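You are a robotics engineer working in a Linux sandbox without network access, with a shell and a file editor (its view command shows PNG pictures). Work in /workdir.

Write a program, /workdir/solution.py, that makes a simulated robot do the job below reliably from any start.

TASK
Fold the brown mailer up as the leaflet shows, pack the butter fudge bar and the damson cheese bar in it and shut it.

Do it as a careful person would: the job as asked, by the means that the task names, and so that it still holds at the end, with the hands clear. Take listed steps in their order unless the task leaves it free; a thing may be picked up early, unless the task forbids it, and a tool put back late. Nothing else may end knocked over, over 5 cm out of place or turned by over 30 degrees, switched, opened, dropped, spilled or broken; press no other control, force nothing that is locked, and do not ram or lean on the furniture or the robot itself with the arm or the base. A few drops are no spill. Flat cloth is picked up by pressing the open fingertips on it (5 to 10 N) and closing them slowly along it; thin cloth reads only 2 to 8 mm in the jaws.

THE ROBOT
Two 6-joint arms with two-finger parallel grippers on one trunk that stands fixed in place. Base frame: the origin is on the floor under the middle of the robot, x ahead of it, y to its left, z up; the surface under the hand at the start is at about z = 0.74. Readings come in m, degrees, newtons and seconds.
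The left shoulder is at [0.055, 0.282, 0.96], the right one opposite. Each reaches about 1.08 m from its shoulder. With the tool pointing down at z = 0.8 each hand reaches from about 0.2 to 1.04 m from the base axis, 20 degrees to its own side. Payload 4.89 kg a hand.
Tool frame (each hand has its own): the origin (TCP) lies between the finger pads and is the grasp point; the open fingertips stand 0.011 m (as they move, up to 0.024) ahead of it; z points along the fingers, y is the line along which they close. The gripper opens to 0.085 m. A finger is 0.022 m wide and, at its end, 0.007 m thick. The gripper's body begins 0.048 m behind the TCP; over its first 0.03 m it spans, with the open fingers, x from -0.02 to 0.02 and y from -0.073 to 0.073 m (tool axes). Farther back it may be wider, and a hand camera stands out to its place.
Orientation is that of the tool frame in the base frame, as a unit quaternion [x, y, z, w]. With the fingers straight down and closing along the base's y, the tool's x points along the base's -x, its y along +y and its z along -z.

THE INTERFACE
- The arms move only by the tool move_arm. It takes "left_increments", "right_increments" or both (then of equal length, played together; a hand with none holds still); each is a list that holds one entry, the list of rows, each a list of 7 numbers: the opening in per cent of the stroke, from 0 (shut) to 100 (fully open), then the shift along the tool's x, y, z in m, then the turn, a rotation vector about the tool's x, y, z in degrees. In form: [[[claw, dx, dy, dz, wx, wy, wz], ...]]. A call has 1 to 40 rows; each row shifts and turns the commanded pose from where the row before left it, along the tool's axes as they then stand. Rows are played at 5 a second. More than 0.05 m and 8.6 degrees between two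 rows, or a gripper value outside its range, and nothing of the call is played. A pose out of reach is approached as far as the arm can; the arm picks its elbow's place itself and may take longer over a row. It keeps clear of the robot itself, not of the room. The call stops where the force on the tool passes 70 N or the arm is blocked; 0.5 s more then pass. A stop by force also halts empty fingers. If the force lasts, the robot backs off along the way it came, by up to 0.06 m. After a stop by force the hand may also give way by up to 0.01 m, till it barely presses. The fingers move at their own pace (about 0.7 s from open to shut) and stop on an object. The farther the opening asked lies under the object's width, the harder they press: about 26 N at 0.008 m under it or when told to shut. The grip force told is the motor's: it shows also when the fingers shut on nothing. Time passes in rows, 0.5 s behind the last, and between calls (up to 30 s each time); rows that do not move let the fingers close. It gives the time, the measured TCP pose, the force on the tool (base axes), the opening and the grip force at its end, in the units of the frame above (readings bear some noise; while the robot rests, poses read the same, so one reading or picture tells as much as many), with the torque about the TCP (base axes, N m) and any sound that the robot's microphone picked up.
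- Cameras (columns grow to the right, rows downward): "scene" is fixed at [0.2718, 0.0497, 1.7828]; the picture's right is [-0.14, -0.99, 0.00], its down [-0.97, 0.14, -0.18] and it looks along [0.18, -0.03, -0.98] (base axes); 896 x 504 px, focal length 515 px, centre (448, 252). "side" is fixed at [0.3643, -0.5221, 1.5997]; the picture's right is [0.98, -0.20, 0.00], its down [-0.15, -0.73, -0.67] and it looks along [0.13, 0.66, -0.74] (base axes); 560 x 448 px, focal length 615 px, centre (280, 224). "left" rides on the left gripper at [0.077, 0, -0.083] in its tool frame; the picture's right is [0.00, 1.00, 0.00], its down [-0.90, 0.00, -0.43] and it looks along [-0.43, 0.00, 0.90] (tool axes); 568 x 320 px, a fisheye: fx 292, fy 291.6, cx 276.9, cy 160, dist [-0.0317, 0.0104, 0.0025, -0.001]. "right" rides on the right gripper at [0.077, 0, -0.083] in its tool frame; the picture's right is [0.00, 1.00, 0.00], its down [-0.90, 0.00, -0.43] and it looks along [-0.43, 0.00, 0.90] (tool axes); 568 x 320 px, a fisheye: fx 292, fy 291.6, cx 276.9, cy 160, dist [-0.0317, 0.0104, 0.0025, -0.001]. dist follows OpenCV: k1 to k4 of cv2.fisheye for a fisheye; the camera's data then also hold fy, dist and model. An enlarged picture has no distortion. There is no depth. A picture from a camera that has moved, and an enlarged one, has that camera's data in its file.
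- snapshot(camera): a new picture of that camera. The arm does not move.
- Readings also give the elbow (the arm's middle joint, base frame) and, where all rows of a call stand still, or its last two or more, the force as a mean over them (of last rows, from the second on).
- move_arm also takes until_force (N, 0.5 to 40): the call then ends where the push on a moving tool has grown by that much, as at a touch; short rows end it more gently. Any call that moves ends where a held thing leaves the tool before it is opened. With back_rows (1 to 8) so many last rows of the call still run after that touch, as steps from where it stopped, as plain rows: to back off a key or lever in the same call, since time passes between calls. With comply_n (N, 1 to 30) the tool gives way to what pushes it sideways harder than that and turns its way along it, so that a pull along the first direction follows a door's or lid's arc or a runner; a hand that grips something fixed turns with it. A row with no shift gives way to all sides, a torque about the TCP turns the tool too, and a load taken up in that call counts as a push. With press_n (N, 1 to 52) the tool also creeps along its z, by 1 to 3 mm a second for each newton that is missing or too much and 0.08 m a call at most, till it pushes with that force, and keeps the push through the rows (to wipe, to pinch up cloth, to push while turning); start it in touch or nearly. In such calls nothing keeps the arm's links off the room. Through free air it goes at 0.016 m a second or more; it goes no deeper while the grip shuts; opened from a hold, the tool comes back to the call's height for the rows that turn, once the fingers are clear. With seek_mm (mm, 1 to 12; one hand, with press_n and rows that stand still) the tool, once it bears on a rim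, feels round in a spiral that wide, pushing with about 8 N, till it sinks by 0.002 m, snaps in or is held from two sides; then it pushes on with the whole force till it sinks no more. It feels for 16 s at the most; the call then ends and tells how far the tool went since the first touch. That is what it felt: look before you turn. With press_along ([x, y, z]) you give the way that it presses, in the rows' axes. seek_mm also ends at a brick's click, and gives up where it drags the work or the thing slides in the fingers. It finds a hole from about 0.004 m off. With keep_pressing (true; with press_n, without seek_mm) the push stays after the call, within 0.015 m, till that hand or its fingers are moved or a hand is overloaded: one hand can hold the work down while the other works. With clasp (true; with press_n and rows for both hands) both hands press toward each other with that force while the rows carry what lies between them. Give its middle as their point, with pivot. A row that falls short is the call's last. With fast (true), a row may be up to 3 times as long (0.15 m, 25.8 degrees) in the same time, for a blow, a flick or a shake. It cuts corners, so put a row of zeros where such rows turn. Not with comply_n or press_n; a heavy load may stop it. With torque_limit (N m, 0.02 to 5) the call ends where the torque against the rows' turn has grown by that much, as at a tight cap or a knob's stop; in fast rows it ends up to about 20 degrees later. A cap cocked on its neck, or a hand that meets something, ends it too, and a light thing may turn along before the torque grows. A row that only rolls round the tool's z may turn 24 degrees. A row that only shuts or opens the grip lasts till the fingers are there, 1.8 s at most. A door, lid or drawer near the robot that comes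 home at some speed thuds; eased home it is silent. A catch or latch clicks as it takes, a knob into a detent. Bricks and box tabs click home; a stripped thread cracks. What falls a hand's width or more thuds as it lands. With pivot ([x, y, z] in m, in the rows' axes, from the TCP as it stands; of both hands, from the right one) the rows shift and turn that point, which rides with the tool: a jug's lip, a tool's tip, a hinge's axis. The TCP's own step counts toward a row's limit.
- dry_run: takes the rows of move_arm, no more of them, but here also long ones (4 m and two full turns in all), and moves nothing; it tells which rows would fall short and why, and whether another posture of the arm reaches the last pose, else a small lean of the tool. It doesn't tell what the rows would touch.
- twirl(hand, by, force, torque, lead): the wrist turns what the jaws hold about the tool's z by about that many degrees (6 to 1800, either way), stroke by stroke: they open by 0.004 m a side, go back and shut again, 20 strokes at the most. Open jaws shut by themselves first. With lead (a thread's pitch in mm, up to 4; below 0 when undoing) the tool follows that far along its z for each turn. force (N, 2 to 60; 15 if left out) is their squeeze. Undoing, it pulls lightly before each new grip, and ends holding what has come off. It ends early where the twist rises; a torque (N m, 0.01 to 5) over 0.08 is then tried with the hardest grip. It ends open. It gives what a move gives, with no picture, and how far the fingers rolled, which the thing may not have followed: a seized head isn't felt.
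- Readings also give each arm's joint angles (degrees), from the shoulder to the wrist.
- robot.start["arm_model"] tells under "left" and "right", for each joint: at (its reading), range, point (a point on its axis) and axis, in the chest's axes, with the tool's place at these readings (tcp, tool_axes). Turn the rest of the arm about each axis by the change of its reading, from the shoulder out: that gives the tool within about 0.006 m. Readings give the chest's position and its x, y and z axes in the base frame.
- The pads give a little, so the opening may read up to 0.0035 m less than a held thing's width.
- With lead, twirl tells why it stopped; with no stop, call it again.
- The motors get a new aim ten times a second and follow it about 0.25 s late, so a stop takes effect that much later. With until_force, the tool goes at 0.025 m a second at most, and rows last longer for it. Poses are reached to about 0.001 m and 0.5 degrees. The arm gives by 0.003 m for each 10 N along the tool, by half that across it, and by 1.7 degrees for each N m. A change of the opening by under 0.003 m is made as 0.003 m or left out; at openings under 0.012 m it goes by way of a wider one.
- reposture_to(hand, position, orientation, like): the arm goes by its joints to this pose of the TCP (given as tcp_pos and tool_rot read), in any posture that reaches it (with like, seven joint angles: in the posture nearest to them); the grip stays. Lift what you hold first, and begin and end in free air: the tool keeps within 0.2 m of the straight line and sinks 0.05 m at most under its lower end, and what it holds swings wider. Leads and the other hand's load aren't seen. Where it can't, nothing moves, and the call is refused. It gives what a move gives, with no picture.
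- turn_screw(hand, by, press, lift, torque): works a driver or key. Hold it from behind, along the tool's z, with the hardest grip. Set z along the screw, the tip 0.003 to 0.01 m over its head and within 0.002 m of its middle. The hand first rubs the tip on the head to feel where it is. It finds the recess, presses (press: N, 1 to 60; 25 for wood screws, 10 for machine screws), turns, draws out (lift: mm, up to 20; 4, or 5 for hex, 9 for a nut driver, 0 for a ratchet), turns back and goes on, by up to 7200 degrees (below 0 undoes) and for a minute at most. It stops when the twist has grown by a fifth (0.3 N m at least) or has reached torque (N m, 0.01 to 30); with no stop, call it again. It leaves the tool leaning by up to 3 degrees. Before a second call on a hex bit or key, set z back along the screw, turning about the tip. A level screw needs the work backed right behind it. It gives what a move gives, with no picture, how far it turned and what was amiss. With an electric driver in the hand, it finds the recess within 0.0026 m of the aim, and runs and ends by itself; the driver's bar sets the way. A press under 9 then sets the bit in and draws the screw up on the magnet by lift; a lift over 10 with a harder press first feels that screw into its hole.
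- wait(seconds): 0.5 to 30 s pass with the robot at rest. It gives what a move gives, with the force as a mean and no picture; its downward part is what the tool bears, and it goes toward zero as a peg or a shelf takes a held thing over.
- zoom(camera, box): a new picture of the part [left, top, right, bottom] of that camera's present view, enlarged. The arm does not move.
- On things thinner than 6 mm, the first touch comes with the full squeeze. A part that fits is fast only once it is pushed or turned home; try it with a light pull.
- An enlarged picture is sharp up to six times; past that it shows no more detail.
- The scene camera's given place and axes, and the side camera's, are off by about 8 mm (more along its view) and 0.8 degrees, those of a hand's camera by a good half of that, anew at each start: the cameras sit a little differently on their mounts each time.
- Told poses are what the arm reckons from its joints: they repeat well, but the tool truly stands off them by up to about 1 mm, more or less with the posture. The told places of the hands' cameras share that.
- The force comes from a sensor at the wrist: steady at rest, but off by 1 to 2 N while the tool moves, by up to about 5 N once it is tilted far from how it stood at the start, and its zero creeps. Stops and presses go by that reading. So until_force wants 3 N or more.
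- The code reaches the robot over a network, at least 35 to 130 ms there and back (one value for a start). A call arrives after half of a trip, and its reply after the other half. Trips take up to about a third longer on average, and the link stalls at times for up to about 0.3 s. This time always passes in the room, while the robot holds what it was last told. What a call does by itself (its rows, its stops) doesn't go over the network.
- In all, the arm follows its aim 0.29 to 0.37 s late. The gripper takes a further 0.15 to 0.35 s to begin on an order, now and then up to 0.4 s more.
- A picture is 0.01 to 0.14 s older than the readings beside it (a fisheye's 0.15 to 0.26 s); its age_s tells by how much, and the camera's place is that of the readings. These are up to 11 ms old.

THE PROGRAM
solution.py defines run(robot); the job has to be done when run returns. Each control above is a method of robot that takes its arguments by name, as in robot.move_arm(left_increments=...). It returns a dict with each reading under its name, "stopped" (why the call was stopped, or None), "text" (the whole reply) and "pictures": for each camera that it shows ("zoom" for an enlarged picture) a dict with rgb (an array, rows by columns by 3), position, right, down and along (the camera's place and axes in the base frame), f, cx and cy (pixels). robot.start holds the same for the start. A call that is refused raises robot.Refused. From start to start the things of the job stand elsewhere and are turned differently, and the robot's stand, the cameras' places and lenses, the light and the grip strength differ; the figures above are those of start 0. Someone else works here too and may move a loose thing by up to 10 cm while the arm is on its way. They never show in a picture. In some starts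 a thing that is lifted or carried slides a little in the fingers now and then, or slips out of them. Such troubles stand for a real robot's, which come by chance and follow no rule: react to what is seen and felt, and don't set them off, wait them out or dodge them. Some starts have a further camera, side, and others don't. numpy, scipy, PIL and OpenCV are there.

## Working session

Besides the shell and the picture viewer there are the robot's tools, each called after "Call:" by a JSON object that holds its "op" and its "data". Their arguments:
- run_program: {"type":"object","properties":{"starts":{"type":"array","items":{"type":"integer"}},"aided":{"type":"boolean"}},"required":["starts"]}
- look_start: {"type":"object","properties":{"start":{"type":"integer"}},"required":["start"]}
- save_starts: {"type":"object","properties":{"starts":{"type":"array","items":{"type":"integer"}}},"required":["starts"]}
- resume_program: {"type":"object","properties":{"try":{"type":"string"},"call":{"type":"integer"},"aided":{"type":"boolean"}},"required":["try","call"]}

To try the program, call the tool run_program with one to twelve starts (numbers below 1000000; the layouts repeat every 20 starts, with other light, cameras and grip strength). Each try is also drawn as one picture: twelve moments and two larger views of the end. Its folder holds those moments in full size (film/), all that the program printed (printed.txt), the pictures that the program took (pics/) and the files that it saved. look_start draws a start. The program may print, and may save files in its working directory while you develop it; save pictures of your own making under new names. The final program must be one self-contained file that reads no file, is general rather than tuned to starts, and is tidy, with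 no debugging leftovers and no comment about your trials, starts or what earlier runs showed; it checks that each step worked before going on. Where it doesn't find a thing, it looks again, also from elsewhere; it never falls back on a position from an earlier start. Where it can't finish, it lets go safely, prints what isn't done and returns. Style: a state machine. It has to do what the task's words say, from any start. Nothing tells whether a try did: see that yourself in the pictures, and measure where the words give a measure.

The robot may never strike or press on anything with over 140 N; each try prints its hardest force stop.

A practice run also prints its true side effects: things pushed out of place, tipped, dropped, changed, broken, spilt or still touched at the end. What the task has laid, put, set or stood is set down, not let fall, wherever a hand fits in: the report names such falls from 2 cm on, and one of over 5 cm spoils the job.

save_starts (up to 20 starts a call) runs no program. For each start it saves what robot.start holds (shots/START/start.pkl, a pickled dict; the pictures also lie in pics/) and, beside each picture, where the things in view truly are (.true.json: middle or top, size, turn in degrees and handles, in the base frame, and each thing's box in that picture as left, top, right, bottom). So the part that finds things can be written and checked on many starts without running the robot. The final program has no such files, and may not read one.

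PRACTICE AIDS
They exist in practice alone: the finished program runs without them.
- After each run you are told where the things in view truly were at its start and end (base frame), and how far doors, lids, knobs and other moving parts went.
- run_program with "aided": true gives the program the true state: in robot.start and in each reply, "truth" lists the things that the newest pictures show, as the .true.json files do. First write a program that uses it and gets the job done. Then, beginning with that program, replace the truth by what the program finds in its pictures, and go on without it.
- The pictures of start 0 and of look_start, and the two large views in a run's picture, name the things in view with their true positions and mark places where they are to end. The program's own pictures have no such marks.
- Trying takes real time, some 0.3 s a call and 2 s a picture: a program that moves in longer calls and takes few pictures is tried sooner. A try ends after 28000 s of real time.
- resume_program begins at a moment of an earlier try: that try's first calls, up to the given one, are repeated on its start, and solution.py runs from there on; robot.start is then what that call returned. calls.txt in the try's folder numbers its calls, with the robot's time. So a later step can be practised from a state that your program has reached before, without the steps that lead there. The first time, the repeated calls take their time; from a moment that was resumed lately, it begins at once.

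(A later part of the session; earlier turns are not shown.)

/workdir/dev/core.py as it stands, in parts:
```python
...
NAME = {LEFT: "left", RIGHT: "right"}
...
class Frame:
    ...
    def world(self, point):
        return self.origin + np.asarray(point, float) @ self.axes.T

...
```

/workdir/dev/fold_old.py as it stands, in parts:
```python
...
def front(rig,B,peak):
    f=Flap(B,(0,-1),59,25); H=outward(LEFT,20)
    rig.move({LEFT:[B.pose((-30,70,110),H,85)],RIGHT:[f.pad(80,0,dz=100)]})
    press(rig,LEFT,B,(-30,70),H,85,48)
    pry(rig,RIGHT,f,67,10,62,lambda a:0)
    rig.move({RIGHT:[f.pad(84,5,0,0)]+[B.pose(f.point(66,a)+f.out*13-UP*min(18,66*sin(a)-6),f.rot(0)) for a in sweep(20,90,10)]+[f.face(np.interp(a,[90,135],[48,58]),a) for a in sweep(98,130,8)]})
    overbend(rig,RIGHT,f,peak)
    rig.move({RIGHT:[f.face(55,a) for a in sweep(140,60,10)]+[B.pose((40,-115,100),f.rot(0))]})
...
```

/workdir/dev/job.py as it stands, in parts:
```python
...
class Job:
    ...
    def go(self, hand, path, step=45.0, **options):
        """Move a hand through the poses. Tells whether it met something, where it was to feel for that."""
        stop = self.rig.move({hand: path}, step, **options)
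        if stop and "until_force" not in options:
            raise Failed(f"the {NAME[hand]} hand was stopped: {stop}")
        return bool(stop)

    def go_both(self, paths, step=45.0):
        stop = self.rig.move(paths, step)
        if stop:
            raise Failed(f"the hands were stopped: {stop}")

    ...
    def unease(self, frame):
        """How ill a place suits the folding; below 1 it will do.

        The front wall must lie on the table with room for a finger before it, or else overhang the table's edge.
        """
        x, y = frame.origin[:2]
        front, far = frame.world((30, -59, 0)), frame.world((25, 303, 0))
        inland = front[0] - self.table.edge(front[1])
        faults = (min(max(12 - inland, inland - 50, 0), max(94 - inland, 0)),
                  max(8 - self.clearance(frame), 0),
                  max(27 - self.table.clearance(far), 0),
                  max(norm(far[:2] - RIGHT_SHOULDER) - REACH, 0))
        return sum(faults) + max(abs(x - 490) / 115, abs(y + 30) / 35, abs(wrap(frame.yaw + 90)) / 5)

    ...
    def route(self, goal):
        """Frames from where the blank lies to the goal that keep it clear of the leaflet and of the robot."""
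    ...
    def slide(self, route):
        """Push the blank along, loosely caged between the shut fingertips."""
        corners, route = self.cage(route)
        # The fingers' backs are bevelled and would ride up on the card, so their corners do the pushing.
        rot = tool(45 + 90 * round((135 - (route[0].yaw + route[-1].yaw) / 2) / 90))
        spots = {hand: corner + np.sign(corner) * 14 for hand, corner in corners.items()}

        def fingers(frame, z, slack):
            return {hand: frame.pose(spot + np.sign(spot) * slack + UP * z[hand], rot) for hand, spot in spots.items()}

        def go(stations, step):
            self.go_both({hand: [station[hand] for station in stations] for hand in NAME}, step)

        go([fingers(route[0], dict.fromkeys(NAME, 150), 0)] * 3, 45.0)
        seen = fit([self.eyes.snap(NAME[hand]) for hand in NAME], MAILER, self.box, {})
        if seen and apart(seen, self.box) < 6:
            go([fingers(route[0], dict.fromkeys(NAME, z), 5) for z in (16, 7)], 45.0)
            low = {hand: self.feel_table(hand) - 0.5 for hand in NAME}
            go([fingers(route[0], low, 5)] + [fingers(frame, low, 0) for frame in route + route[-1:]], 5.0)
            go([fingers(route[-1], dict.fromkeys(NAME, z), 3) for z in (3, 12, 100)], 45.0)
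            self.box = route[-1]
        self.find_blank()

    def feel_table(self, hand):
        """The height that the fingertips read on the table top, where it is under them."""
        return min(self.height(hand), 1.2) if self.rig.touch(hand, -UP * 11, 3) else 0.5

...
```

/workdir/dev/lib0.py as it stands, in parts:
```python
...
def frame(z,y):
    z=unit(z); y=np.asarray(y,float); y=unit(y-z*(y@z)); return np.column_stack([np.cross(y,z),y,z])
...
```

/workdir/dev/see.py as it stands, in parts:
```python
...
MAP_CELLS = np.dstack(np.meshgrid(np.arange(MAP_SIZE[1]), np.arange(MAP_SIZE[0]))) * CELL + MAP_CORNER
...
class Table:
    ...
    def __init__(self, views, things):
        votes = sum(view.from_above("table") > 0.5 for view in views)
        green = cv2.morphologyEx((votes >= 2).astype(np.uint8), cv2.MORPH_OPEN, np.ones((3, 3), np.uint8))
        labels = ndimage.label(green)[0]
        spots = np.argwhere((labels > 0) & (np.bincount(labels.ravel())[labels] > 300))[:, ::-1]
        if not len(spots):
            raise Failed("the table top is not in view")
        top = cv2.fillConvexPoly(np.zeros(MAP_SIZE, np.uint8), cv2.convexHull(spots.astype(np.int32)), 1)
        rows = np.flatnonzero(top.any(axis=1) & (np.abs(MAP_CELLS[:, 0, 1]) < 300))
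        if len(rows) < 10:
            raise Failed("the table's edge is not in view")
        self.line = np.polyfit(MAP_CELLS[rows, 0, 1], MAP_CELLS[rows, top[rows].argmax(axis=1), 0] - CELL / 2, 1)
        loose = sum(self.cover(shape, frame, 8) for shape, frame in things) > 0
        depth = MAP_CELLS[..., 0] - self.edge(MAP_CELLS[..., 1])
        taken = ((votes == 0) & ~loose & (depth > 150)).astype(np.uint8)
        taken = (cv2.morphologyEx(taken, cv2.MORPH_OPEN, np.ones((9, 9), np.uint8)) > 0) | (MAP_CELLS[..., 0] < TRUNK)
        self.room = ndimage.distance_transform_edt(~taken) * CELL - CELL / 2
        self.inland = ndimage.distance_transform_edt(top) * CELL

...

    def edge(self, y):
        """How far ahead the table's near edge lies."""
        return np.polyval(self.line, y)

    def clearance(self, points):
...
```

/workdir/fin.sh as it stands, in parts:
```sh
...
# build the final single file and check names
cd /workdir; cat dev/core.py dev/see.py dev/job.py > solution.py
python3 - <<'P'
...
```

Call:
{"op": "run_program", "data": {"starts": [200,13,12,4,8,19], "aided": true}}

```text
start 200: the program ran to its end; ended at 56 s after 35 calls; force stops 0; side effects: none; picture: runs/040_start200/film.png
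truly, at the start (base frame, m): brown mailer middle [0.357, -0.067, 0.741], turned -67.0 degrees; butter fudge bar middle [0.534, 0.316, 0.75], turned -70.0 degrees; brown mailer inside top [0.361, -0.065, 0.743], turned -67.0 degrees; damson cheese bar middle [0.535, -0.232, 0.75], turned -42.0 degrees; brown mailer left lid wing middle [0.486, 0.103, 0.741], turned to 0.0 degrees (shut 90.0, open 0.0); brown mailer tuck flap middle [0.607, 0.038, 0.741], turned to -0.0 degrees (shut 90.0, open 0.0); brown mailer lid middle [0.527, 0.004, 0.741], turned to -0.0 degrees (shut 90.0, open 0.0); brown mailer right inner wall middle [0.435, -0.251, 0.741], turned to 0.0 degrees (shut 90.0, open 0.0); brown mailer left back ear middle [0.397, 0.076, 0.741], turned to 0.0 degrees (shut 90.0, open 0.0); brown mailer right back ear middle [0.486, -0.139, 0.741], turned to 0.0 degrees (shut 90.0, open 0.0); brown mailer right wall top middle [0.421, -0.218, 0.741], turned to 0.0 degrees (shut 90.0, open 0.0); brown mailer right lid wing middle [0.568, -0.095, 0.741], turned to 0.0 degrees (shut 90.0, open 0.0); brown mailer right outer wall middle [0.406, -0.184, 0.741], turned to -0.0 degrees (shut 90.0, open 0.0); brown mailer back wall middle [0.443, -0.031, 0.741], turned to -0.0 degrees (shut 90.0, open 0.0); leaflet middle [0.848, -0.106, 0.873], turned -92.0 degrees; brown mailer right front ear middle [0.318, -0.209, 0.741], turned to -0.0 degrees (shut 90.0, open 0.0)
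truly, at the end (base frame, m): brown mailer middle [0.408, -0.029, 0.742], turned -88.0 degrees; butter fudge bar middle [0.534, 0.316, 0.75], turned -70.0 degrees; brown mailer inside top [0.412, -0.029, 0.743], turned -88.0 degrees; damson cheese bar middle [0.581, -0.277, 0.75], turned -42.0 degrees; brown mailer right inner wall middle [0.415, -0.229, 0.742], turned to 0.0 degrees (shut 90.0, open 0.0); brown mailer left inner wall middle [0.402, 0.171, 0.742], turned to 0.0 degrees (shut 90.0, open 0.0); brown mailer right wall top middle [0.413, -0.192, 0.742], turned to 0.0 degrees (shut 90.0, open 0.0); brown mailer left wall top middle [0.403, 0.135, 0.742], turned to 0.0 degrees (shut 90.0, open 0.0); brown mailer left back ear middle [0.496, 0.09, 0.742], turned to 0.0 degrees (shut 90.0, open 0.0); brown mailer right outer wall middle [0.412, -0.156, 0.742], turned to 0.0 degrees (shut 90.0, open 0.0); brown mailer left outer wall middle [0.405, 0.098, 0.742], turned to 0.0 degrees (shut 90.0, open 0.0); brown mailer right back ear middle [0.503, -0.142, 0.742], turned to 0.0 degrees (shut 90.0, open 0.0); brown mailer left lid wing middle [0.589, 0.084, 0.742], turned to 0.1 degrees (shut 90.0, open 0.0); brown mailer right lid wing middle [0.595, -0.13, 0.742], turned to 0.0 degrees (shut 90.0, open 0.0); brown mailer right front ear middle [0.321, -0.148, 0.742], turned to 0.0 degrees (shut 90.0, open 0.0); brown mailer left front ear middle [0.314, 0.085, 0.742], turned to 0.0 degrees (shut 90.0, open 0.0)
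truly, parts that move: brown mailer left lid wing turns from 90 (shut) to 0 (open) degrees: 0 at the start, 0 to 0.1 on the way, 0.1 at the end; brown mailer tuck flap turns from 90 (shut) to 0 (open) degrees: -0 at the start, -0 to -0 on the way, -0 at the end; brown mailer lid turns from 90 (shut) to 0 (open) degrees: -0 at the start, -0 to -0 on the way, -0 at the end; brown mailer right inner wall turns from 90 (shut) to 0 (open) degrees: 0 at the start, 0 to 0 on the way, 0 at the end; brown mailer left back ear turns from 90 (shut) to 0 (open) degrees: 0 at the start, 0 to 0 on the way, 0 at the end; brown mailer right back ear turns from 90 (shut) to 0 (open) degrees: 0 at the start, 0 to 0 on the way, 0 at the end; brown mailer right wall top turns from 90 (shut) to 0 (open) degrees: 0 at the start, 0 to 0 on the way, 0 at the end; brown mailer right lid wing turns from 90 (shut) to 0 (open) degrees: 0 at the start, 0 to 0 on the way, 0 at the end

start 13: the program ran to its end; ended at 50 s after 35 calls; force stops 0; side effects: none; picture: runs/040_start13/film.png
truly, at the start (base frame, m): brown mailer middle [0.381, -0.046, 0.741], turned -59.0 degrees; butter fudge bar middle [0.53, 0.222, 0.75], turned 154.0 degrees; brown mailer inside top [0.385, -0.044, 0.743], turned -59.0 degrees; damson cheese bar middle [0.513, -0.349, 0.75], turned -139.0 degrees; brown mailer right inner wall middle [0.486, -0.217, 0.741], turned to 0.0 degrees (shut 90.0, open 0.0); brown mailer left lid wing middle [0.483, 0.141, 0.741], turned to 0.0 degrees (shut 90.0, open 0.0); brown mailer tuck flap middle [0.612, 0.095, 0.741], turned to -0.0 degrees (shut 90.0, open 0.0); brown mailer lid middle [0.538, 0.05, 0.741], turned to -0.0 degrees (shut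 90.0, open 0.0); brown mailer right wall top middle [0.467, -0.186, 0.741], turned to 0.0 degrees (shut 90.0, open 0.0); brown mailer left back ear middle [0.399, 0.101, 0.741], turned to 0.0 degrees (shut 90.0, open 0.0); brown mailer right outer wall middle [0.448, -0.154, 0.741], turned to -0.0 degrees (shut 90.0, open 0.0); brown mailer back wall middle [0.461, 0.002, 0.741], turned to -0.0 degrees (shut 90.0, open 0.0); leaflet middle [0.802, 0.044, 0.873], turned -76.0 degrees; brown mailer right back ear middle [0.52, -0.098, 0.741], turned to 0.0 degrees (shut 90.0, open 0.0); brown mailer right lid wing middle [0.594, -0.041, 0.741], turned to 0.0 degrees (shut 90.0, open 0.0); brown mailer right front ear middle [0.364, -0.193, 0.741], turned to -0.0 degrees (shut 90.0, open 0.0)
truly, at the end (base frame, m): brown mailer middle [0.396, -0.051, 0.742], turned -88.0 degrees; butter fudge bar middle [0.54, 0.26, 0.75], turned 154.0 degrees; brown mailer inside top [0.4, -0.051, 0.743], turned -88.0 degrees; damson cheese bar middle [0.513, -0.349, 0.75], turned -139.0 degrees; brown mailer right inner wall middle [0.403, -0.251, 0.742], turned to -0.0 degrees (shut 90.0, open 0.0); brown mailer left inner wall middle [0.389, 0.149, 0.742], turned to 0.0 degrees (shut 90.0, open 0.0); brown mailer right wall top middle [0.402, -0.215, 0.742], turned to -0.0 degrees (shut 90.0, open 0.0); brown mailer left wall top middle [0.391, 0.112, 0.742], turned to 0.0 degrees (shut 90.0, open 0.0); brown mailer right outer wall middle [0.401, -0.178, 0.742], turned to 0.0 degrees (shut 90.0, open 0.0); brown mailer left outer wall middle [0.392, 0.075, 0.742], turned to 0.0 degrees (shut 90.0, open 0.0); brown mailer left back ear middle [0.483, 0.068, 0.742], turned to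 0.0 degrees (shut 90.0, open 0.0); brown mailer right back ear middle [0.491, -0.164, 0.742], turned to 0.0 degrees (shut 90.0, open 0.0); brown mailer left lid wing middle [0.576, 0.062, 0.742], turned to 0.0 degrees (shut 90.0, open 0.0); brown mailer right front ear middle [0.309, -0.171, 0.742], turned to 0.0 degrees (shut 90.0, open 0.0); brown mailer left front ear middle [0.301, 0.062, 0.742], turned to 0.0 degrees (shut 90.0, open 0.0); brown mailer right lid wing middle [0.584, -0.152, 0.742], turned to 0.0 degrees (shut 90.0, open 0.0)
truly, parts that move: brown mailer right inner wall turns from 90 (shut) to 0 (open) degrees: 0 at the start, 0 to 0 on the way, -0 at the end; brown mailer left lid wing turns from 90 (shut) to 0 (open) degrees: 0 at the start, 0 to 0 on the way, 0 at the end; brown mailer tuck flap turns from 90 (shut) to 0 (open) degrees: -0 at the start, -0 to -0 on the way, -0 at the end; brown mailer lid turns from 90 (shut) to 0 (open) degrees: -0 at the start, -0 to -0 on the way, -0 at the end; brown mailer right wall top turns from 90 (shut) to 0 (open) degrees: 0 at the start, 0 to 0 on the way, -0 at the end; brown mailer left back ear turns from 90 (shut) to 0 (open) degrees: 0 at the start, 0 to 0 on the way, 0 at the end; brown mailer right outer wall turns from 90 (shut) to 0 (open) degrees: -0 at the start, -0 to -0 on the way, 0 at the end; brown mailer back wall turns from 90 (shut) to 0 (open) degrees: -0 at the start, -0 to -0 on the way, -0 at the end

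start 12: the program ran to its end; ended at 63 s after 36 calls; force stops 0; side effects: none; picture: runs/040_start12/film.png
truly, at the start (base frame, m): brown mailer middle [0.594, -0.105, 0.741], turned -126.0 degrees; butter fudge bar middle [0.704, 0.29, 0.75], turned -155.0 degrees; brown mailer inside top [0.597, -0.107, 0.743], turned -126.0 degrees; damson cheese bar middle [0.643, -0.393, 0.75], turned -81.0 degrees; brown mailer left front ear middle [0.588, 0.043, 0.741], turned to -0.0 degrees (shut 90.0, open 0.0); brown mailer left wall top middle [0.689, 0.028, 0.742], turned to -0.0 degrees (shut 90.0, open 0.0); brown mailer left outer wall middle [0.668, -0.002, 0.742], turned to 0.0 degrees (shut 90.0, open 0.0); brown mailer front wall middle [0.519, -0.051, 0.741], turned to 0.0 degrees (shut 90.0, open 0.0); brown mailer left inner wall middle [0.711, 0.058, 0.742], turned to -0.0 degrees (shut 90.0, open 0.0); brown mailer right lid wing middle [0.681, -0.299, 0.742], turned to 0.0 degrees (shut 90.0, open 0.0); brown mailer right back ear middle [0.601, -0.252, 0.741], turned to -0.0 degrees (shut 90.0, open 0.0); brown mailer right inner wall middle [0.478, -0.268, 0.741], turned to 0.0 degrees (shut 90.0, open 0.0); brown mailer left back ear middle [0.736, -0.063, 0.741], turned to 0.0 degrees (shut 90.0, open 0.0); brown mailer right wall top middle [0.499, -0.238, 0.741], turned to 0.0 degrees (shut 90.0, open 0.0); brown mailer right outer wall middle [0.52, -0.208, 0.741], turned to -0.0 degrees (shut 90.0, open 0.0); brown mailer right front ear middle [0.452, -0.146, 0.742], turned to 0.0 degrees (shut 90.0, open 0.0)
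truly, at the end (base frame, m): brown mailer middle [0.476, -0.03, 0.742], turned -89.0 degrees; butter fudge bar middle [0.704, 0.29, 0.75], turned -155.0 degrees; brown mailer inside top [0.48, -0.03, 0.743], turned -89.0 degrees; damson cheese bar middle [0.635, -0.414, 0.75], turned -81.0 degrees; brown mailer right inner wall middle [0.478, -0.23, 0.742], turned to -0.0 degrees (shut 90.0, open 0.0); brown mailer left inner wall middle [0.473, 0.17, 0.742], turned to 0.0 degrees (shut 90.0, open 0.0); brown mailer right wall top middle [0.478, -0.194, 0.742], turned to -0.0 degrees (shut 90.0, open 0.0); brown mailer left wall top middle [0.473, 0.134, 0.742], turned to 0.0 degrees (shut 90.0, open 0.0); brown mailer right outer wall middle [0.477, -0.157, 0.742], turned to 0.0 degrees (shut 90.0, open 0.0); brown mailer left outer wall middle [0.474, 0.097, 0.742], turned to -0.0 degrees (shut 90.0, open 0.0); brown mailer left back ear middle [0.565, 0.088, 0.742], turned to 0.0 degrees (shut 90.0, open 0.0); brown mailer right back ear middle [0.568, -0.145, 0.742], turned to 0.0 degrees (shut 90.0, open 0.0); brown mailer right front ear middle [0.386, -0.147, 0.742], turned to 0.0 degrees (shut 90.0, open 0.0); brown mailer left front ear middle [0.383, 0.085, 0.742], turned to 0.0 degrees (shut 90.0, open 0.0); brown mailer left lid wing middle [0.658, 0.08, 0.742], turned to 0.0 degrees (shut 90.0, open 0.0); brown mailer right lid wing middle [0.661, -0.134, 0.742], turned to 0.0 degrees (shut 90.0, open 0.0)
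truly, parts that move: brown mailer left front ear turns from 90 (shut) to 0 (open) degrees: -0 at the start, -0 to -0 on the way, 0 at the end; brown mailer left wall top turns from 90 (shut) to 0 (open) degrees: -0 at the start, -0 to -0 on the way, 0 at the end; brown mailer left outer wall turns from 90 (shut) to 0 (open) degrees: 0 at the start, 0 to 0 on the way, -0 at the end; brown mailer front wall turns from 90 (shut) to 0 (open) degrees: 0 at the start, 0 to 0 on the way, -0 at the end; brown mailer left inner wall turns from 90 (shut) to 0 (open) degrees: -0 at the start, -0 to -0 on the way, 0 at the end; brown mailer right lid wing turns from 90 (shut) to 0 (open) degrees: 0 at the start, 0 to 0 on the way, 0 at the end; brown mailer right back ear turns from 90 (shut) to 0 (open) degrees: -0 at the start, -0 to -0 on the way, 0 at the end; brown mailer right inner wall turns from 90 (shut) to 0 (open) degrees: 0 at the start, 0 to 0 on the way, -0 at the end

start 4: the program ran to its end; ended at 39 s after 22 calls; force stops 0; side effects: none; picture: runs/040_start4/film.png
truly, at the start (base frame, m): brown mailer middle [0.612, 0.04, 0.741], turned -141.0 degrees; butter fudge bar middle [0.597, 0.352, 0.75], turned 96.0 degrees; brown mailer inside top [0.615, 0.037, 0.743], turned -141.0 degrees; damson cheese bar middle [0.657, -0.334, 0.75], turned -142.0 degrees; brown mailer right lid wing middle [0.646, -0.17, 0.741], turned to 0.0 degrees (shut 90.0, open 0.0); brown mailer tuck flap middle [0.784, -0.169, 0.741], turned to -0.0 degrees (shut 90.0, open 0.0); brown mailer left front ear middle [0.644, 0.185, 0.741], turned to -0.0 degrees (shut 90.0, open 0.0); brown mailer lid middle [0.728, -0.102, 0.741], turned to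 -0.0 degrees (shut 90.0, open 0.0); brown mailer right back ear middle [0.58, -0.104, 0.741], turned to 0.0 degrees (shut 90.0, open 0.0); brown mailer left inner wall middle [0.767, 0.167, 0.741], turned to 0.0 degrees (shut 90.0, open 0.0); brown mailer back wall middle [0.671, -0.031, 0.741], turned to -0.0 degrees (shut 90.0, open 0.0); brown mailer left wall top middle [0.739, 0.144, 0.741], turned to 0.0 degrees (shut 90.0, open 0.0); brown mailer left outer wall middle [0.71, 0.121, 0.741], turned to -0.0 degrees (shut 90.0, open 0.0); brown mailer left lid wing middle [0.811, -0.034, 0.741], turned to 0.0 degrees (shut 90.0, open 0.0); brown mailer front wall middle [0.554, 0.112, 0.741], turned to 0.0 degrees (shut 90.0, open 0.0); brown mailer right outer wall middle [0.514, -0.04, 0.741], turned to -0.0 degrees (shut 90.0, open 0.0)
truly, at the end (base frame, m): brown mailer middle [0.495, -0.028, 0.742], turned -91.0 degrees; butter fudge bar middle [0.597, 0.352, 0.75], turned 96.0 degrees; brown mailer inside top [0.499, -0.028, 0.743], turned -91.0 degrees; damson cheese bar middle [0.657, -0.334, 0.75], turned -142.0 degrees; brown mailer left inner wall middle [0.498, 0.172, 0.742], turned to 0.0 degrees (shut 90.0, open 0.0); brown mailer right inner wall middle [0.492, -0.229, 0.742], turned to 0.0 degrees (shut 90.0, open 0.0); brown mailer left wall top middle [0.497, 0.135, 0.742], turned to 0.0 degrees (shut 90.0, open 0.0); brown mailer right wall top middle [0.493, -0.192, 0.742], turned to 0.0 degrees (shut 90.0, open 0.0); brown mailer left outer wall middle [0.497, 0.099, 0.742], turned to -0.0 degrees (shut 90.0, open 0.0); brown mailer right outer wall middle [0.493, -0.155, 0.742], turned to -0.0 degrees (shut 90.0, open 0.0); brown mailer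 left back ear middle [0.588, 0.086, 0.742], turned to 0.0 degrees (shut 90.0, open 0.0); brown mailer right back ear middle [0.584, -0.146, 0.742], turned to 0.0 degrees (shut 90.0, open 0.0); brown mailer left front ear middle [0.406, 0.089, 0.742], turned to 0.0 degrees (shut 90.0, open 0.0); brown mailer right lid wing middle [0.677, -0.138, 0.742], turned to 0.0 degrees (shut 90.0, open 0.0); brown mailer left lid wing middle [0.681, 0.076, 0.742], turned to 0.0 degrees (shut 90.0, open 0.0); brown mailer right front ear middle [0.402, -0.143, 0.742], turned to 0.0 degrees (shut 90.0, open 0.0)
truly, parts that move: brown mailer right lid wing turns from 90 (shut) to 0 (open) degrees: 0 at the start, 0 to 0 on the way, 0 at the end; brown mailer tuck flap turns from 90 (shut) to 0 (open) degrees: -0 at the start, -0 to -0 on the way, -0 at the end; brown mailer left front ear turns from 90 (shut) to 0 (open) degrees: -0 at the start, -0 to -0 on the way, 0 at the end; brown mailer lid turns from 90 (shut) to 0 (open) degrees: -0 at the start, -0 to -0 on the way, -0 at the end; brown mailer right back ear turns from 90 (shut) to 0 (open) degrees: 0 at the start, 0 to 0 on the way, 0 at the end; brown mailer left inner wall turns from 90 (shut) to 0 (open) degrees: 0 at the start, 0 to 0 on the way, 0 at the end; brown mailer back wall turns from 90 (shut) to 0 (open) degrees: -0 at the start, -0 to -0 on the way, -0 at the end; brown mailer left wall top turns from 90 (shut) to 0 (open) degrees: 0 at the start, 0 to 0 on the way, 0 at the end

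start 8: the program ran to its end; ended at 52 s after 23 calls; force stops 0; side effects: none; picture: runs/040_start8/film.png
truly, at the start (base frame, m): brown mailer middle [0.662, -0.16, 0.741], turned 0.0 degrees; butter fudge bar middle [0.773, 0.239, 0.75], turned 101.0 degrees; brown mailer inside top [0.662, -0.156, 0.743], turned 0.0 degrees; damson cheese bar middle [0.721, -0.452, 0.75], turned -132.0 degrees; brown mailer tuck flap middle [0.66, 0.111, 0.741], turned to -0.0 degrees (shut 90.0, open 0.0); brown mailer lid middle [0.661, 0.024, 0.741], turned to -0.0 degrees (shut 90.0, open 0.0); brown mailer left lid wing middle [0.554, 0.024, 0.741], turned to 0.0 degrees (shut 90.0, open 0.0); brown mailer right lid wing middle [0.767, 0.025, 0.741], turned to 0.0 degrees (shut 90.0, open 0.0); brown mailer back wall middle [0.661, -0.067, 0.741], turned to -0.0 degrees (shut 90.0, open 0.0); brown mailer left back ear middle [0.545, -0.069, 0.741], turned to 0.0 degrees (shut 90.0, open 0.0); brown mailer right back ear middle [0.777, -0.068, 0.741], turned to 0.0 degrees (shut 90.0, open 0.0); brown mailer left front ear middle [0.546, -0.252, 0.741], turned to -0.0 degrees (shut 90.0, open 0.0); brown mailer front wall middle [0.662, -0.252, 0.741], turned to 0.0 degrees (shut 90.0, open 0.0); brown mailer left outer wall middle [0.535, -0.16, 0.741], turned to -0.0 degrees (shut 90.0, open 0.0); brown mailer right outer wall middle [0.789, -0.159, 0.741], turned to -0.0 degrees (shut 90.0, open 0.0); brown mailer left wall top middle [0.498, -0.161, 0.741], turned to 0.0 degrees (shut 90.0, open 0.0)
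truly, at the end (base frame, m): brown mailer middle [0.476, -0.029, 0.742], turned -88.0 degrees; butter fudge bar middle [0.773, 0.239, 0.75], turned 101.0 degrees; brown mailer inside top [0.48, -0.029, 0.743], turned -88.0 degrees; damson cheese bar middle [0.721, -0.452, 0.75], turned -132.0 degrees; brown mailer right inner wall middle [0.482, -0.229, 0.742], turned to 0.0 degrees (shut 90.0, open 0.0); brown mailer left inner wall middle [0.47, 0.171, 0.742], turned to -0.0 degrees (shut 90.0, open 0.0); brown mailer right wall top middle [0.481, -0.193, 0.742], turned to 0.0 degrees (shut 90.0, open 0.0); brown mailer left wall top middle [0.471, 0.135, 0.742], turned to 0.0 degrees (shut 90.0, open 0.0); brown mailer right outer wall middle [0.48, -0.156, 0.742], turned to 0.0 degrees (shut 90.0, open 0.0); brown mailer left outer wall middle [0.472, 0.098, 0.742], turned to 0.0 degrees (shut 90.0, open 0.0); brown mailer left back ear middle [0.563, 0.09, 0.742], turned to 0.0 degrees (shut 90.0, open 0.0); brown mailer right back ear middle [0.57, -0.142, 0.742], turned to 0.0 degrees (shut 90.0, open 0.0); brown mailer right front ear middle [0.388, -0.148, 0.741], turned to 0.0 degrees (shut 90.0, open 0.0); brown mailer left lid wing middle [0.656, 0.083, 0.742], turned to 0.0 degrees (shut 90.0, open 0.0); brown mailer left front ear middle [0.381, 0.085, 0.742], turned to 0.0 degrees (shut 90.0, open 0.0); brown mailer right lid wing middle [0.663, -0.13, 0.742], turned to 0.0 degrees (shut 90.0, open 0.0)
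truly, parts that move: brown mailer tuck flap turns from 90 (shut) to 0 (open) degrees: -0 at the start, -0 to -0 on the way, -0 at the end; brown mailer lid turns from 90 (shut) to 0 (open) degrees: -0 at the start, -0 to -0 on the way, -0 at the end; brown mailer left lid wing turns from 90 (shut) to 0 (open) degrees: 0 at the start, 0 to 0 on the way, 0 at the end; brown mailer right lid wing turns from 90 (shut) to 0 (open) degrees: 0 at the start, 0 to 0 on the way, 0 at the end; brown mailer back wall turns from 90 (shut) to 0 (open) degrees: -0 at the start, -0 to -0 on the way, -0 at the end; brown mailer left back ear turns from 90 (shut) to 0 (open) degrees: 0 at the start, 0 to 0 on the way, 0 at the end; brown mailer right back ear turns from 90 (shut) to 0 (open) degrees: 0 at the start, 0 to 0 on the way, 0 at the end; brown mailer left front ear turns from 90 (shut) to 0 (open) degrees: -0 at the start, -0 to -0 on the way, 0 at the end

start 19: the program ran to its end; ended at 65 s after 33 calls; force stops 0; side effects: none; picture: runs/040_start19/film.png
truly, at the start (base frame, m): brown mailer middle [0.522, -0.148, 0.741], turned 24.0 degrees; butter fudge bar middle [0.581, 0.275, 0.75], turned 5.0 degrees; brown mailer inside top [0.52, -0.144, 0.743], turned 24.0 degrees; damson cheese bar middle [0.684, -0.334, 0.75], turned 31.0 degrees; brown mailer right lid wing middle [0.546, 0.064, 0.741], turned to 0.0 degrees (shut 90.0, open 0.0); brown mailer right back ear middle [0.592, -0.017, 0.741], turned to 0.0 degrees (shut 90.0, open 0.0); brown mailer lid middle [0.448, 0.02, 0.741], turned to -0.0 degrees (shut 90.0, open 0.0); brown mailer tuck flap middle [0.413, 0.1, 0.741], turned to -0.0 degrees (shut 90.0, open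 0.0); brown mailer back wall middle [0.485, -0.063, 0.741], turned to -0.0 degrees (shut 90.0, open 0.0); brown mailer front wall middle [0.559, -0.232, 0.741], turned to 0.0 degrees (shut 90.0, open 0.0); brown mailer right outer wall middle [0.638, -0.097, 0.741], turned to -0.0 degrees (shut 90.0, open 0.0); brown mailer right front ear middle [0.665, -0.184, 0.741], turned to -0.0 degrees (shut 90.0, open 0.0); brown mailer right wall top middle [0.672, -0.082, 0.741], turned to 0.0 degrees (shut 90.0, open 0.0); brown mailer right inner wall middle [0.705, -0.067, 0.741], turned to 0.0 degrees (shut 90.0, open 0.0); brown mailer left front ear middle [0.452, -0.278, 0.741], turned to -0.0 degrees (shut 90.0, open 0.0); brown mailer left lid wing middle [0.35, -0.022, 0.741], turned to 0.0 degrees (shut 90.0, open 0.0)
truly, at the end (base frame, m): brown mailer middle [0.49, -0.027, 0.742], turned -88.0 degrees; butter fudge bar middle [0.581, 0.275, 0.75], turned 5.0 degrees; brown mailer inside top [0.494, -0.027, 0.743], turned -88.0 degrees; damson cheese bar middle [0.684, -0.334, 0.75], turned 31.0 degrees; brown mailer right inner wall middle [0.497, -0.227, 0.742], turned to 0.0 degrees (shut 90.0, open 0.0); brown mailer left inner wall middle [0.484, 0.173, 0.742], turned to 0.0 degrees (shut 90.0, open 0.0); brown mailer right wall top middle [0.496, -0.191, 0.742], turned to 0.0 degrees (shut 90.0, open 0.0); brown mailer left wall top middle [0.485, 0.136, 0.742], turned to 0.0 degrees (shut 90.0, open 0.0); brown mailer left back ear middle [0.578, 0.092, 0.742], turned to 0.2 degrees (shut 90.0, open 0.0); brown mailer right outer wall middle [0.494, -0.154, 0.742], turned to 0.0 degrees (shut 90.0, open 0.0); brown mailer left outer wall middle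 [0.486, 0.1, 0.742], turned to 0.0 degrees (shut 90.0, open 0.0); brown mailer right back ear middle [0.585, -0.141, 0.742], turned to 0.0 degrees (shut 90.0, open 0.0); brown mailer left lid wing middle [0.671, 0.086, 0.742], turned to 0.0 degrees (shut 90.0, open 0.0); brown mailer right lid wing middle [0.677, -0.128, 0.742], turned to 0.0 degrees (shut 90.0, open 0.0); brown mailer right front ear middle [0.403, -0.146, 0.742], turned to 0.0 degrees (shut 90.0, open 0.0); brown mailer left front ear middle [0.395, 0.086, 0.742], turned to 0.0 degrees (shut 90.0, open 0.0)
truly, parts that move: brown mailer right lid wing turns from 90 (shut) to 0 (open) degrees: 0 at the start, 0 to 0 on the way, 0 at the end; brown mailer right back ear turns from 90 (shut) to 0 (open) degrees: 0 at the start, 0 to 0 on the way, 0 at the end; brown mailer lid turns from 90 (shut) to 0 (open) degrees: -0 at the start, -0 to -0 on the way, 0 at the end; brown mailer tuck flap turns from 90 (shut) to 0 (open) degrees: -0 at the start, -0 to -0 on the way, 0 at the end; brown mailer back wall turns from 90 (shut) to 0 (open) degrees: -0 at the start, -0 to -0 on the way, -0 at the end; brown mailer front wall turns from 90 (shut) to 0 (open) degrees: 0 at the start, 0 to 0 on the way, 0 at the end; brown mailer right outer wall turns from 90 (shut) to 0 (open) degrees: -0 at the start, -0 to -0 on the way, 0 at the end; brown mailer right front ear turns from 90 (shut) to 0 (open) degrees: -0 at the start, -0 to -0 on the way, 0 at the end
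```

```bash
cd /workdir; for d in runs/040_*; do echo "## $d"; grep -E '^[0-9]+s l.* r\(.*,[-0-9]\) |Could|box ' $d/log.txt | grep -vE ',[67]\) ' | cut -c1-150; done
```

```text
## runs/040_start12
  box [ 593.9 -103.5] -125.3 unease 8.49 clear 7
56s l(-163,-175,0) F0.2,0.5,3.1 r(183,-112,1) F0.9,-3.3,6.0 |  @8,-139,2 y37 
  box [475.6 -28.9] -88.9 unease 0.22 clear 114
## runs/040_start13
  box [381.7 -44.6] -58.7 unease 6.26 clear 32
44s l(-84,156,0) F-2.3,0.4,3.5 r(111,-137,0) F1.7,0.9,4.2 |  @13,9,2 y-29 
  box [396.8 -50.4] -88.1 unease 0.81 clear 16
## runs/040_start19
  box [ 521.4 -148. ] 23.4 unease 22.67 clear 89
29s l(178,2,0) F0.2,1.3,3.0 r(-164,78,0) F-0.3,-1.9,2.9 |  @7,40,2 y-35 d(74,-235,10 y-82) 
59s l(6,247,0) F-2.9,0.1,3.6 r(-71,-96,0) F1.9,-0.3,3.2 |  @-40,74,2 y-76 b(-16,388,10 y-73) 
  box [490.2 -27.1] -88.4 unease 0.32 clear 52
## runs/040_start200
  box [356.3 -66.3] -67.4 unease 15.17 clear 31
49s l(-131,199,0) F-1.8,-1.6,4.7 r(107,-61,1) F0.7,-1.4,3.5 |  @-15,62,2 y-21 
  box [407.7 -28.3] -88.4 unease 0.72 clear 46
## runs/040_start4
  box [612.4  41.1] -140.9 unease 10.18 clear 13
33s l(-21,-94,1) F-1.6,0.8,1.9 r(296,58,1) F-0.8,-1.5,3.1 |  @135,-20,2 y50 
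  box [495.4 -27.7] -91.1 unease 0.23 clear 67
## runs/040_start8
  box [ 662.5 -160. ] 0.9 unease 18.91 clear 7
45s l(-113,291,1) F-2.2,0.4,3.8 r(-265,-26,1) F2.0,-0.5,3.3 |  @-184,133,2 y-88 d(58,-292,10 y-42) 
  box [476.2 -29.5] -87.8 unease 0.44 clear 115
```

```bash
cd /workdir; python3 - <<'P'
s=open('dev/see.py').read()
a='''        depth = MAP_CELLS[..., 0] - self.edge(MAP_CELLS[..., 1])
        taken = ((votes == 0) & ~loose & (depth > 150)).astype(np.uint8)
'''
b='''        taken = ((votes == 0) & ~loose & (self.depth(MAP_CELLS) > 150)).astype(np.uint8)
'''
assert a in s; s=s.replace(a,b)
a='''    def edge(self, y):
        """How far ahead the table's near edge lies."""
        return np.polyval(self.line, y)
'''
b='''    def depth(self, points):
        """How far these points lie beyond the table's near edge."""
        return points[..., 0] - np.polyval(self.line, points[..., 1])
'''
assert a in s; s=s.replace(a,b)
open('dev/see.py','w').write(s)
s=open('dev/job.py').read()
a='''        front, far = frame.world((30, -59, 0)), frame.world((25, 303, 0))
        inland = front[0] - self.table.edge(front[1])
'''
b='''        inland, far = self.table.depth(frame.world((30, -59, 0))), frame.world((25, 303, 0))
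'''
assert a in s; s=s.replace(a,b)
a='''        def go(stations, step):
            self.go_both({hand: [station[hand] for station in stations] for hand in NAME}, step)
'''
b='''        def low(frame, slack=0):
            # The fingertips brush the table top, except near its edge, where they could catch.
            return fingers(frame, {hand: level[hand] + (0.9 if abs(self.table.depth(frame.world(spot))) < 25 else -0.5)
                                   for hand, spot in spots.items()}, slack)

'''+a
assert a in s; s=s.replace(a,b)
a='''            low = {hand: self.feel_table(hand) - 0.5 for hand in NAME}
            go([fingers(route[0], low, 5)] + [fingers(frame, low, 0) for frame in route + route[-1:]], 5.0)
'''
b='''            level = {hand: self.feel_table(hand) for hand in NAME}
            go([low(route[0], 5)] + [low(frame) for frame in route + route[-1:]], 5.0)
'''
assert a in s; s=s.replace(a,b)
open('dev/job.py','w').write(s)
P
grep -n "\.edge(" dev/core.py dev/see.py dev/job.py dev/w.py dev/rj.py; ./fin.sh; cp solution.py dev/solution_v2.py
```

```text
undefined [] unused ['run']
Failed unused [] missing set()
Frame unused [] missing set()
Rig unused [] missing set()
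Shape unused [] missing set()
View unused [] missing set()
Eyes unused [] missing set()
Table unused [] missing set()
Flap unused [] missing set()
Job unused [] missing set()
lines 1563 long []
```

Call:
{"op": "run_program", "data": {"starts": [201,203,204,208,210,211,215,219,220,222,233,226]}}

```text
start 201: the program ran to its end; ended at 611 s after 300 calls; force stops 0; side effects: none; picture: runs/041_start201/film.png
truly, at the start (base frame, m): brown mailer middle [0.595, 0.088, 0.741], turned -145.0 degrees; butter fudge bar middle [0.604, 0.395, 0.75], turned -153.0 degrees; brown mailer inside top [0.597, 0.085, 0.743], turned -145.0 degrees; damson cheese bar middle [0.647, -0.319, 0.75], turned -32.0 degrees; brown mailer right lid wing middle [0.614, -0.123, 0.741], turned to 0.0 degrees (shut 90.0, open 0.0); brown mailer right back ear middle [0.553, -0.053, 0.741], turned to 0.0 degrees (shut 90.0, open 0.0); brown mailer right wall top middle [0.461, -0.006, 0.741], turned to 0.0 degrees (shut 90.0, open 0.0); brown mailer right inner wall middle [0.432, -0.027, 0.741], turned to 0.0 degrees (shut 90.0, open 0.0); brown mailer right outer wall middle [0.491, 0.015, 0.741], turned to -0.0 degrees (shut 90.0, open 0.0); brown mailer lid middle [0.701, -0.061, 0.741], turned to -0.0 degrees (shut 90.0, open 0.0); brown mailer back wall middle [0.649, 0.013, 0.741], turned to -0.0 degrees (shut 90.0, open 0.0); brown mailer left front ear middle [0.637, 0.23, 0.741], turned to -0.0 degrees (shut 90.0, open 0.0); brown mailer tuck flap middle [0.752, -0.132, 0.741], turned to -0.0 degrees (shut 90.0, open 0.0); brown mailer right front ear middle [0.447, 0.095, 0.741], turned to -0.0 degrees (shut 90.0, open 0.0); brown mailer front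 wall middle [0.542, 0.164, 0.741], turned to 0.0 degrees (shut 90.0, open 0.0); brown mailer left wall top middle [0.729, 0.183, 0.741], turned to 0.0 degrees (shut 90.0, open 0.0)
truly, at the end (base frame, m): brown mailer middle [0.475, -0.03, 0.741], turned -90.0 degrees; butter fudge bar middle [0.477, 0.018, 0.753], turned -179.0 degrees; brown mailer inside top [0.479, -0.03, 0.743], turned -90.0 degrees; damson cheese bar middle [0.477, -0.048, 0.753], turned 0.0 degrees; brown mailer left wall top middle [0.475, 0.06, 0.809], turned to 87.4 degrees (shut 90.0, open 0.0); brown mailer right wall top middle [0.475, -0.12, 0.808], turned to 93.6 degrees (shut 90.0, open 0.0); brown mailer left outer wall middle [0.475, 0.064, 0.775], turned to 89.6 degrees (shut 90.0, open 0.0); brown mailer right outer wall middle [0.475, -0.123, 0.775], turned to 89.6 degrees (shut 90.0, open 0.0); brown mailer left lid wing middle [0.475, 0.052, 0.782], turned to 91.0 degrees (shut 90.0, open 0.0); brown mailer left front ear middle [0.442, 0.06, 0.774], turned to 89.5 degrees (shut 90.0, open 0.0); brown mailer left inner wall middle [0.475, 0.056, 0.776], turned to 91.9 degrees (shut 90.0, open 0.0); brown mailer right lid wing middle [0.476, -0.111, 0.782], turned to 91.7 degrees (shut 90.0, open 0.0); brown mailer right front ear middle [0.442, -0.12, 0.774], turned to 89.5 degrees (shut 90.0, open 0.0); brown mailer right inner wall middle [0.475, -0.116, 0.775], turned to 85.8 degrees (shut 90.0, open 0.0); brown mailer left back ear middle [0.507, 0.06, 0.773], turned to 89.5 degrees (shut 90.0, open 0.0); brown mailer right back ear middle [0.507, -0.12, 0.773], turned to 89.5 degrees (shut 90.0, open 0.0)
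truly, parts that move: brown mailer right lid wing turns from 90 (shut) to 0 (open) degrees: 0 at the start, 0 to 167.8 on the way, 91.7 at the end; brown mailer right back ear turns from 90 (shut) to 0 (open) degrees: 0 at the start, -59.6 to 158.3 on the way, 89.5 at the end; brown mailer right wall top turns from 90 (shut) to 0 (open) degrees: 0 at the start, -0.8 to 94.9 on the way, 93.6 at the end; brown mailer right inner wall turns from 90 (shut) to 0 (open) degrees: 0 at the start, 0 to 129.5 on the way, 85.8 at the end; brown mailer right outer wall turns from 90 (shut) to 0 (open) degrees: -0 at the start, -0.1 to 90.5 on the way, 89.6 at the end; brown mailer lid turns from 90 (shut) to 0 (open) degrees: -0 at the start, -1.6 to 90.4 on the way, 90.4 at the end; brown mailer back wall turns from 90 (shut) to 0 (open) degrees: -0 at the start, -0 to 158.5 on the way, 91.1 at the end; brown mailer left front ear turns from 90 (shut) to 0 (open) degrees: -0 at the start, -67.8 to 157.5 on the way, 89.5 at the end
The mailer is folded, packed and shut.

start 203: the program ran to its end; ended at 735 s after 370 calls; force stops 1, the hardest at 82 N; side effects: none; picture: runs/041_start203/film.png
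truly, at the start (base frame, m): brown mailer middle [0.488, 0.071, 0.741], turned -86.0 degrees; butter fudge bar middle [0.469, 0.395, 0.75], turned 154.0 degrees; brown mailer inside top [0.492, 0.071, 0.743], turned -86.0 degrees; damson cheese bar middle [0.508, -0.238, 0.75], turned 163.0 degrees; brown mailer left inner wall middle [0.475, 0.271, 0.741], turned to 0.0 degrees (shut 90.0, open 0.0); brown mailer left wall top middle [0.477, 0.234, 0.741], turned to 0.0 degrees (shut 90.0, open 0.0); brown mailer right inner wall middle [0.5, -0.129, 0.741], turned to 0.0 degrees (shut 90.0, open 0.0); brown mailer left back ear middle [0.571, 0.192, 0.741], turned to 0.0 degrees (shut 90.0, open 0.0); brown mailer left outer wall middle [0.48, 0.198, 0.741], turned to -0.0 degrees (shut 90.0, open 0.0); brown mailer right wall top middle [0.498, -0.093, 0.741], turned to 0.0 degrees (shut 90.0, open 0.0); brown mailer right back ear middle [0.586, -0.04, 0.741], turned to 0.0 degrees (shut 90.0, open 0.0); brown mailer right outer wall middle [0.495, -0.056, 0.741], turned to -0.0 degrees (shut 90.0, open 0.0); brown mailer left lid wing middle [0.665, 0.189, 0.741], turned to 0.0 degrees (shut 90.0, open 0.0); brown mailer right lid wing middle [0.678, -0.025, 0.741], turned to 0.0 degrees (shut 90.0, open 0.0); brown mailer left front ear middle [0.389, 0.181, 0.741], turned to -0.0 degrees (shut 90.0, open 0.0); brown mailer right front ear middle [0.404, -0.051, 0.741], turned to -0.0 degrees (shut 90.0, open 0.0)
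truly, at the end (base frame, m): brown mailer middle [0.468, -0.029, 0.741], turned -91.0 degrees; butter fudge bar middle [0.469, 0.02, 0.753], turned 179.0 degrees; brown mailer inside top [0.472, -0.03, 0.743], turned -91.0 degrees; damson cheese bar middle [0.469, -0.046, 0.753], turned 179.0 degrees; brown mailer right wall top middle [0.466, -0.12, 0.808], turned to 93.2 degrees (shut 90.0, open 0.0); brown mailer left wall top middle [0.469, 0.061, 0.809], turned to 88.2 degrees (shut 90.0, open 0.0); brown mailer right outer wall middle [0.466, -0.123, 0.775], turned to 89.6 degrees (shut 90.0, open 0.0); brown mailer left outer wall middle [0.469, 0.064, 0.775], turned to 89.6 degrees (shut 90.0, open 0.0); brown mailer right lid wing middle [0.467, -0.11, 0.782], turned to 92.6 degrees (shut 90.0, open 0.0); brown mailer right front ear middle [0.433, -0.119, 0.774], turned to 89.5 degrees (shut 90.0, open 0.0); brown mailer left lid wing middle [0.47, 0.052, 0.782], turned to 91.3 degrees (shut 90.0, open 0.0); brown mailer right inner wall middle [0.466, -0.116, 0.775], turned to 86.2 degrees (shut 90.0, open 0.0); brown mailer left front ear middle [0.436, 0.061, 0.774], turned to 89.5 degrees (shut 90.0, open 0.0); brown mailer left inner wall middle [0.469, 0.057, 0.776], turned to 91.2 degrees (shut 90.0, open 0.0); brown mailer right back ear middle [0.498, -0.12, 0.773], turned to 89.5 degrees (shut 90.0, open 0.0); brown mailer left back ear middle [0.501, 0.06, 0.773], turned to 89.5 degrees (shut 90.0, open 0.0)
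truly, parts that move: brown mailer left inner wall turns from 90 (shut) to 0 (open) degrees: 0 at the start, 0 to 125.1 on the way, 91.2 at the end; brown mailer left wall top turns from 90 (shut) to 0 (open) degrees: 0 at the start, -0.9 to 88.8 on the way, 88.2 at the end; brown mailer right inner wall turns from 90 (shut) to 0 (open) degrees: 0 at the start, 0 to 129.7 on the way, 86.2 at the end; brown mailer left back ear turns from 90 (shut) to 0 (open) degrees: 0 at the start, -60.5 to 158.2 on the way, 89.5 at the end; brown mailer left outer wall turns from 90 (shut) to 0 (open) degrees: -0 at the start, -0 to 90.5 on the way, 89.6 at the end; brown mailer right wall top turns from 90 (shut) to 0 (open) degrees: 0 at the start, -0.9 to 94.1 on the way, 93.2 at the end; brown mailer right back ear turns from 90 (shut) to 0 (open) degrees: 0 at the start, -60.5 to 159.2 on the way, 89.5 at the end; brown mailer right outer wall turns from 90 (shut) to 0 (open) degrees: -0 at the start, -0.1 to 90.5 on the way, 89.6 at the end
Could not pack the butter fudge bar: the butter fudge bar slipped.
Could not pack the butter fudge bar: the left hand was stopped: stopped in row 3 (left hand): the force on the tool passed its limit at 82 N (the readings are from after the stop); the commanded pose is now the measured one.
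The mailer is folded, packed and shut.

start 204: the program ran to its end; ended at 613 s after 298 calls; force stops 0; side effects: none; picture: runs/041_start204/film.png
truly, at the start (base frame, m): brown mailer middle [0.612, 0.04, 0.741], turned -141.0 degrees; butter fudge bar middle [0.597, 0.352, 0.75], turned 96.0 degrees; brown mailer inside top [0.615, 0.037, 0.743], turned -141.0 degrees; damson cheese bar middle [0.657, -0.334, 0.75], turned -142.0 degrees; brown mailer left front ear middle [0.644, 0.185, 0.741], turned to -0.0 degrees (shut 90.0, open 0.0); brown mailer left inner wall middle [0.767, 0.167, 0.741], turned to 0.0 degrees (shut 90.0, open 0.0); brown mailer left wall top middle [0.739, 0.144, 0.741], turned to 0.0 degrees (shut 90.0, open 0.0); brown mailer left outer wall middle [0.71, 0.121, 0.741], turned to -0.0 degrees (shut 90.0, open 0.0); leaflet middle [0.949, 0.158, 0.873], turned -86.0 degrees; brown mailer right lid wing middle [0.646, -0.17, 0.741], turned to 0.0 degrees (shut 90.0, open 0.0); brown mailer right back ear middle [0.58, -0.104, 0.741], turned to 0.0 degrees (shut 90.0, open 0.0); brown mailer lid middle [0.728, -0.102, 0.741], turned to -0.0 degrees (shut 90.0, open 0.0); brown mailer tuck flap middle [0.784, -0.169, 0.741], turned to -0.0 degrees (shut 90.0, open 0.0); brown mailer front wall middle [0.554, 0.112, 0.741], turned to 0.0 degrees (shut 90.0, open 0.0); brown mailer back wall middle [0.671, -0.031, 0.741], turned to -0.0 degrees (shut 90.0, open 0.0); brown mailer left back ear middle [0.76, 0.044, 0.741], turned to 0.0 degrees (shut 90.0, open 0.0)
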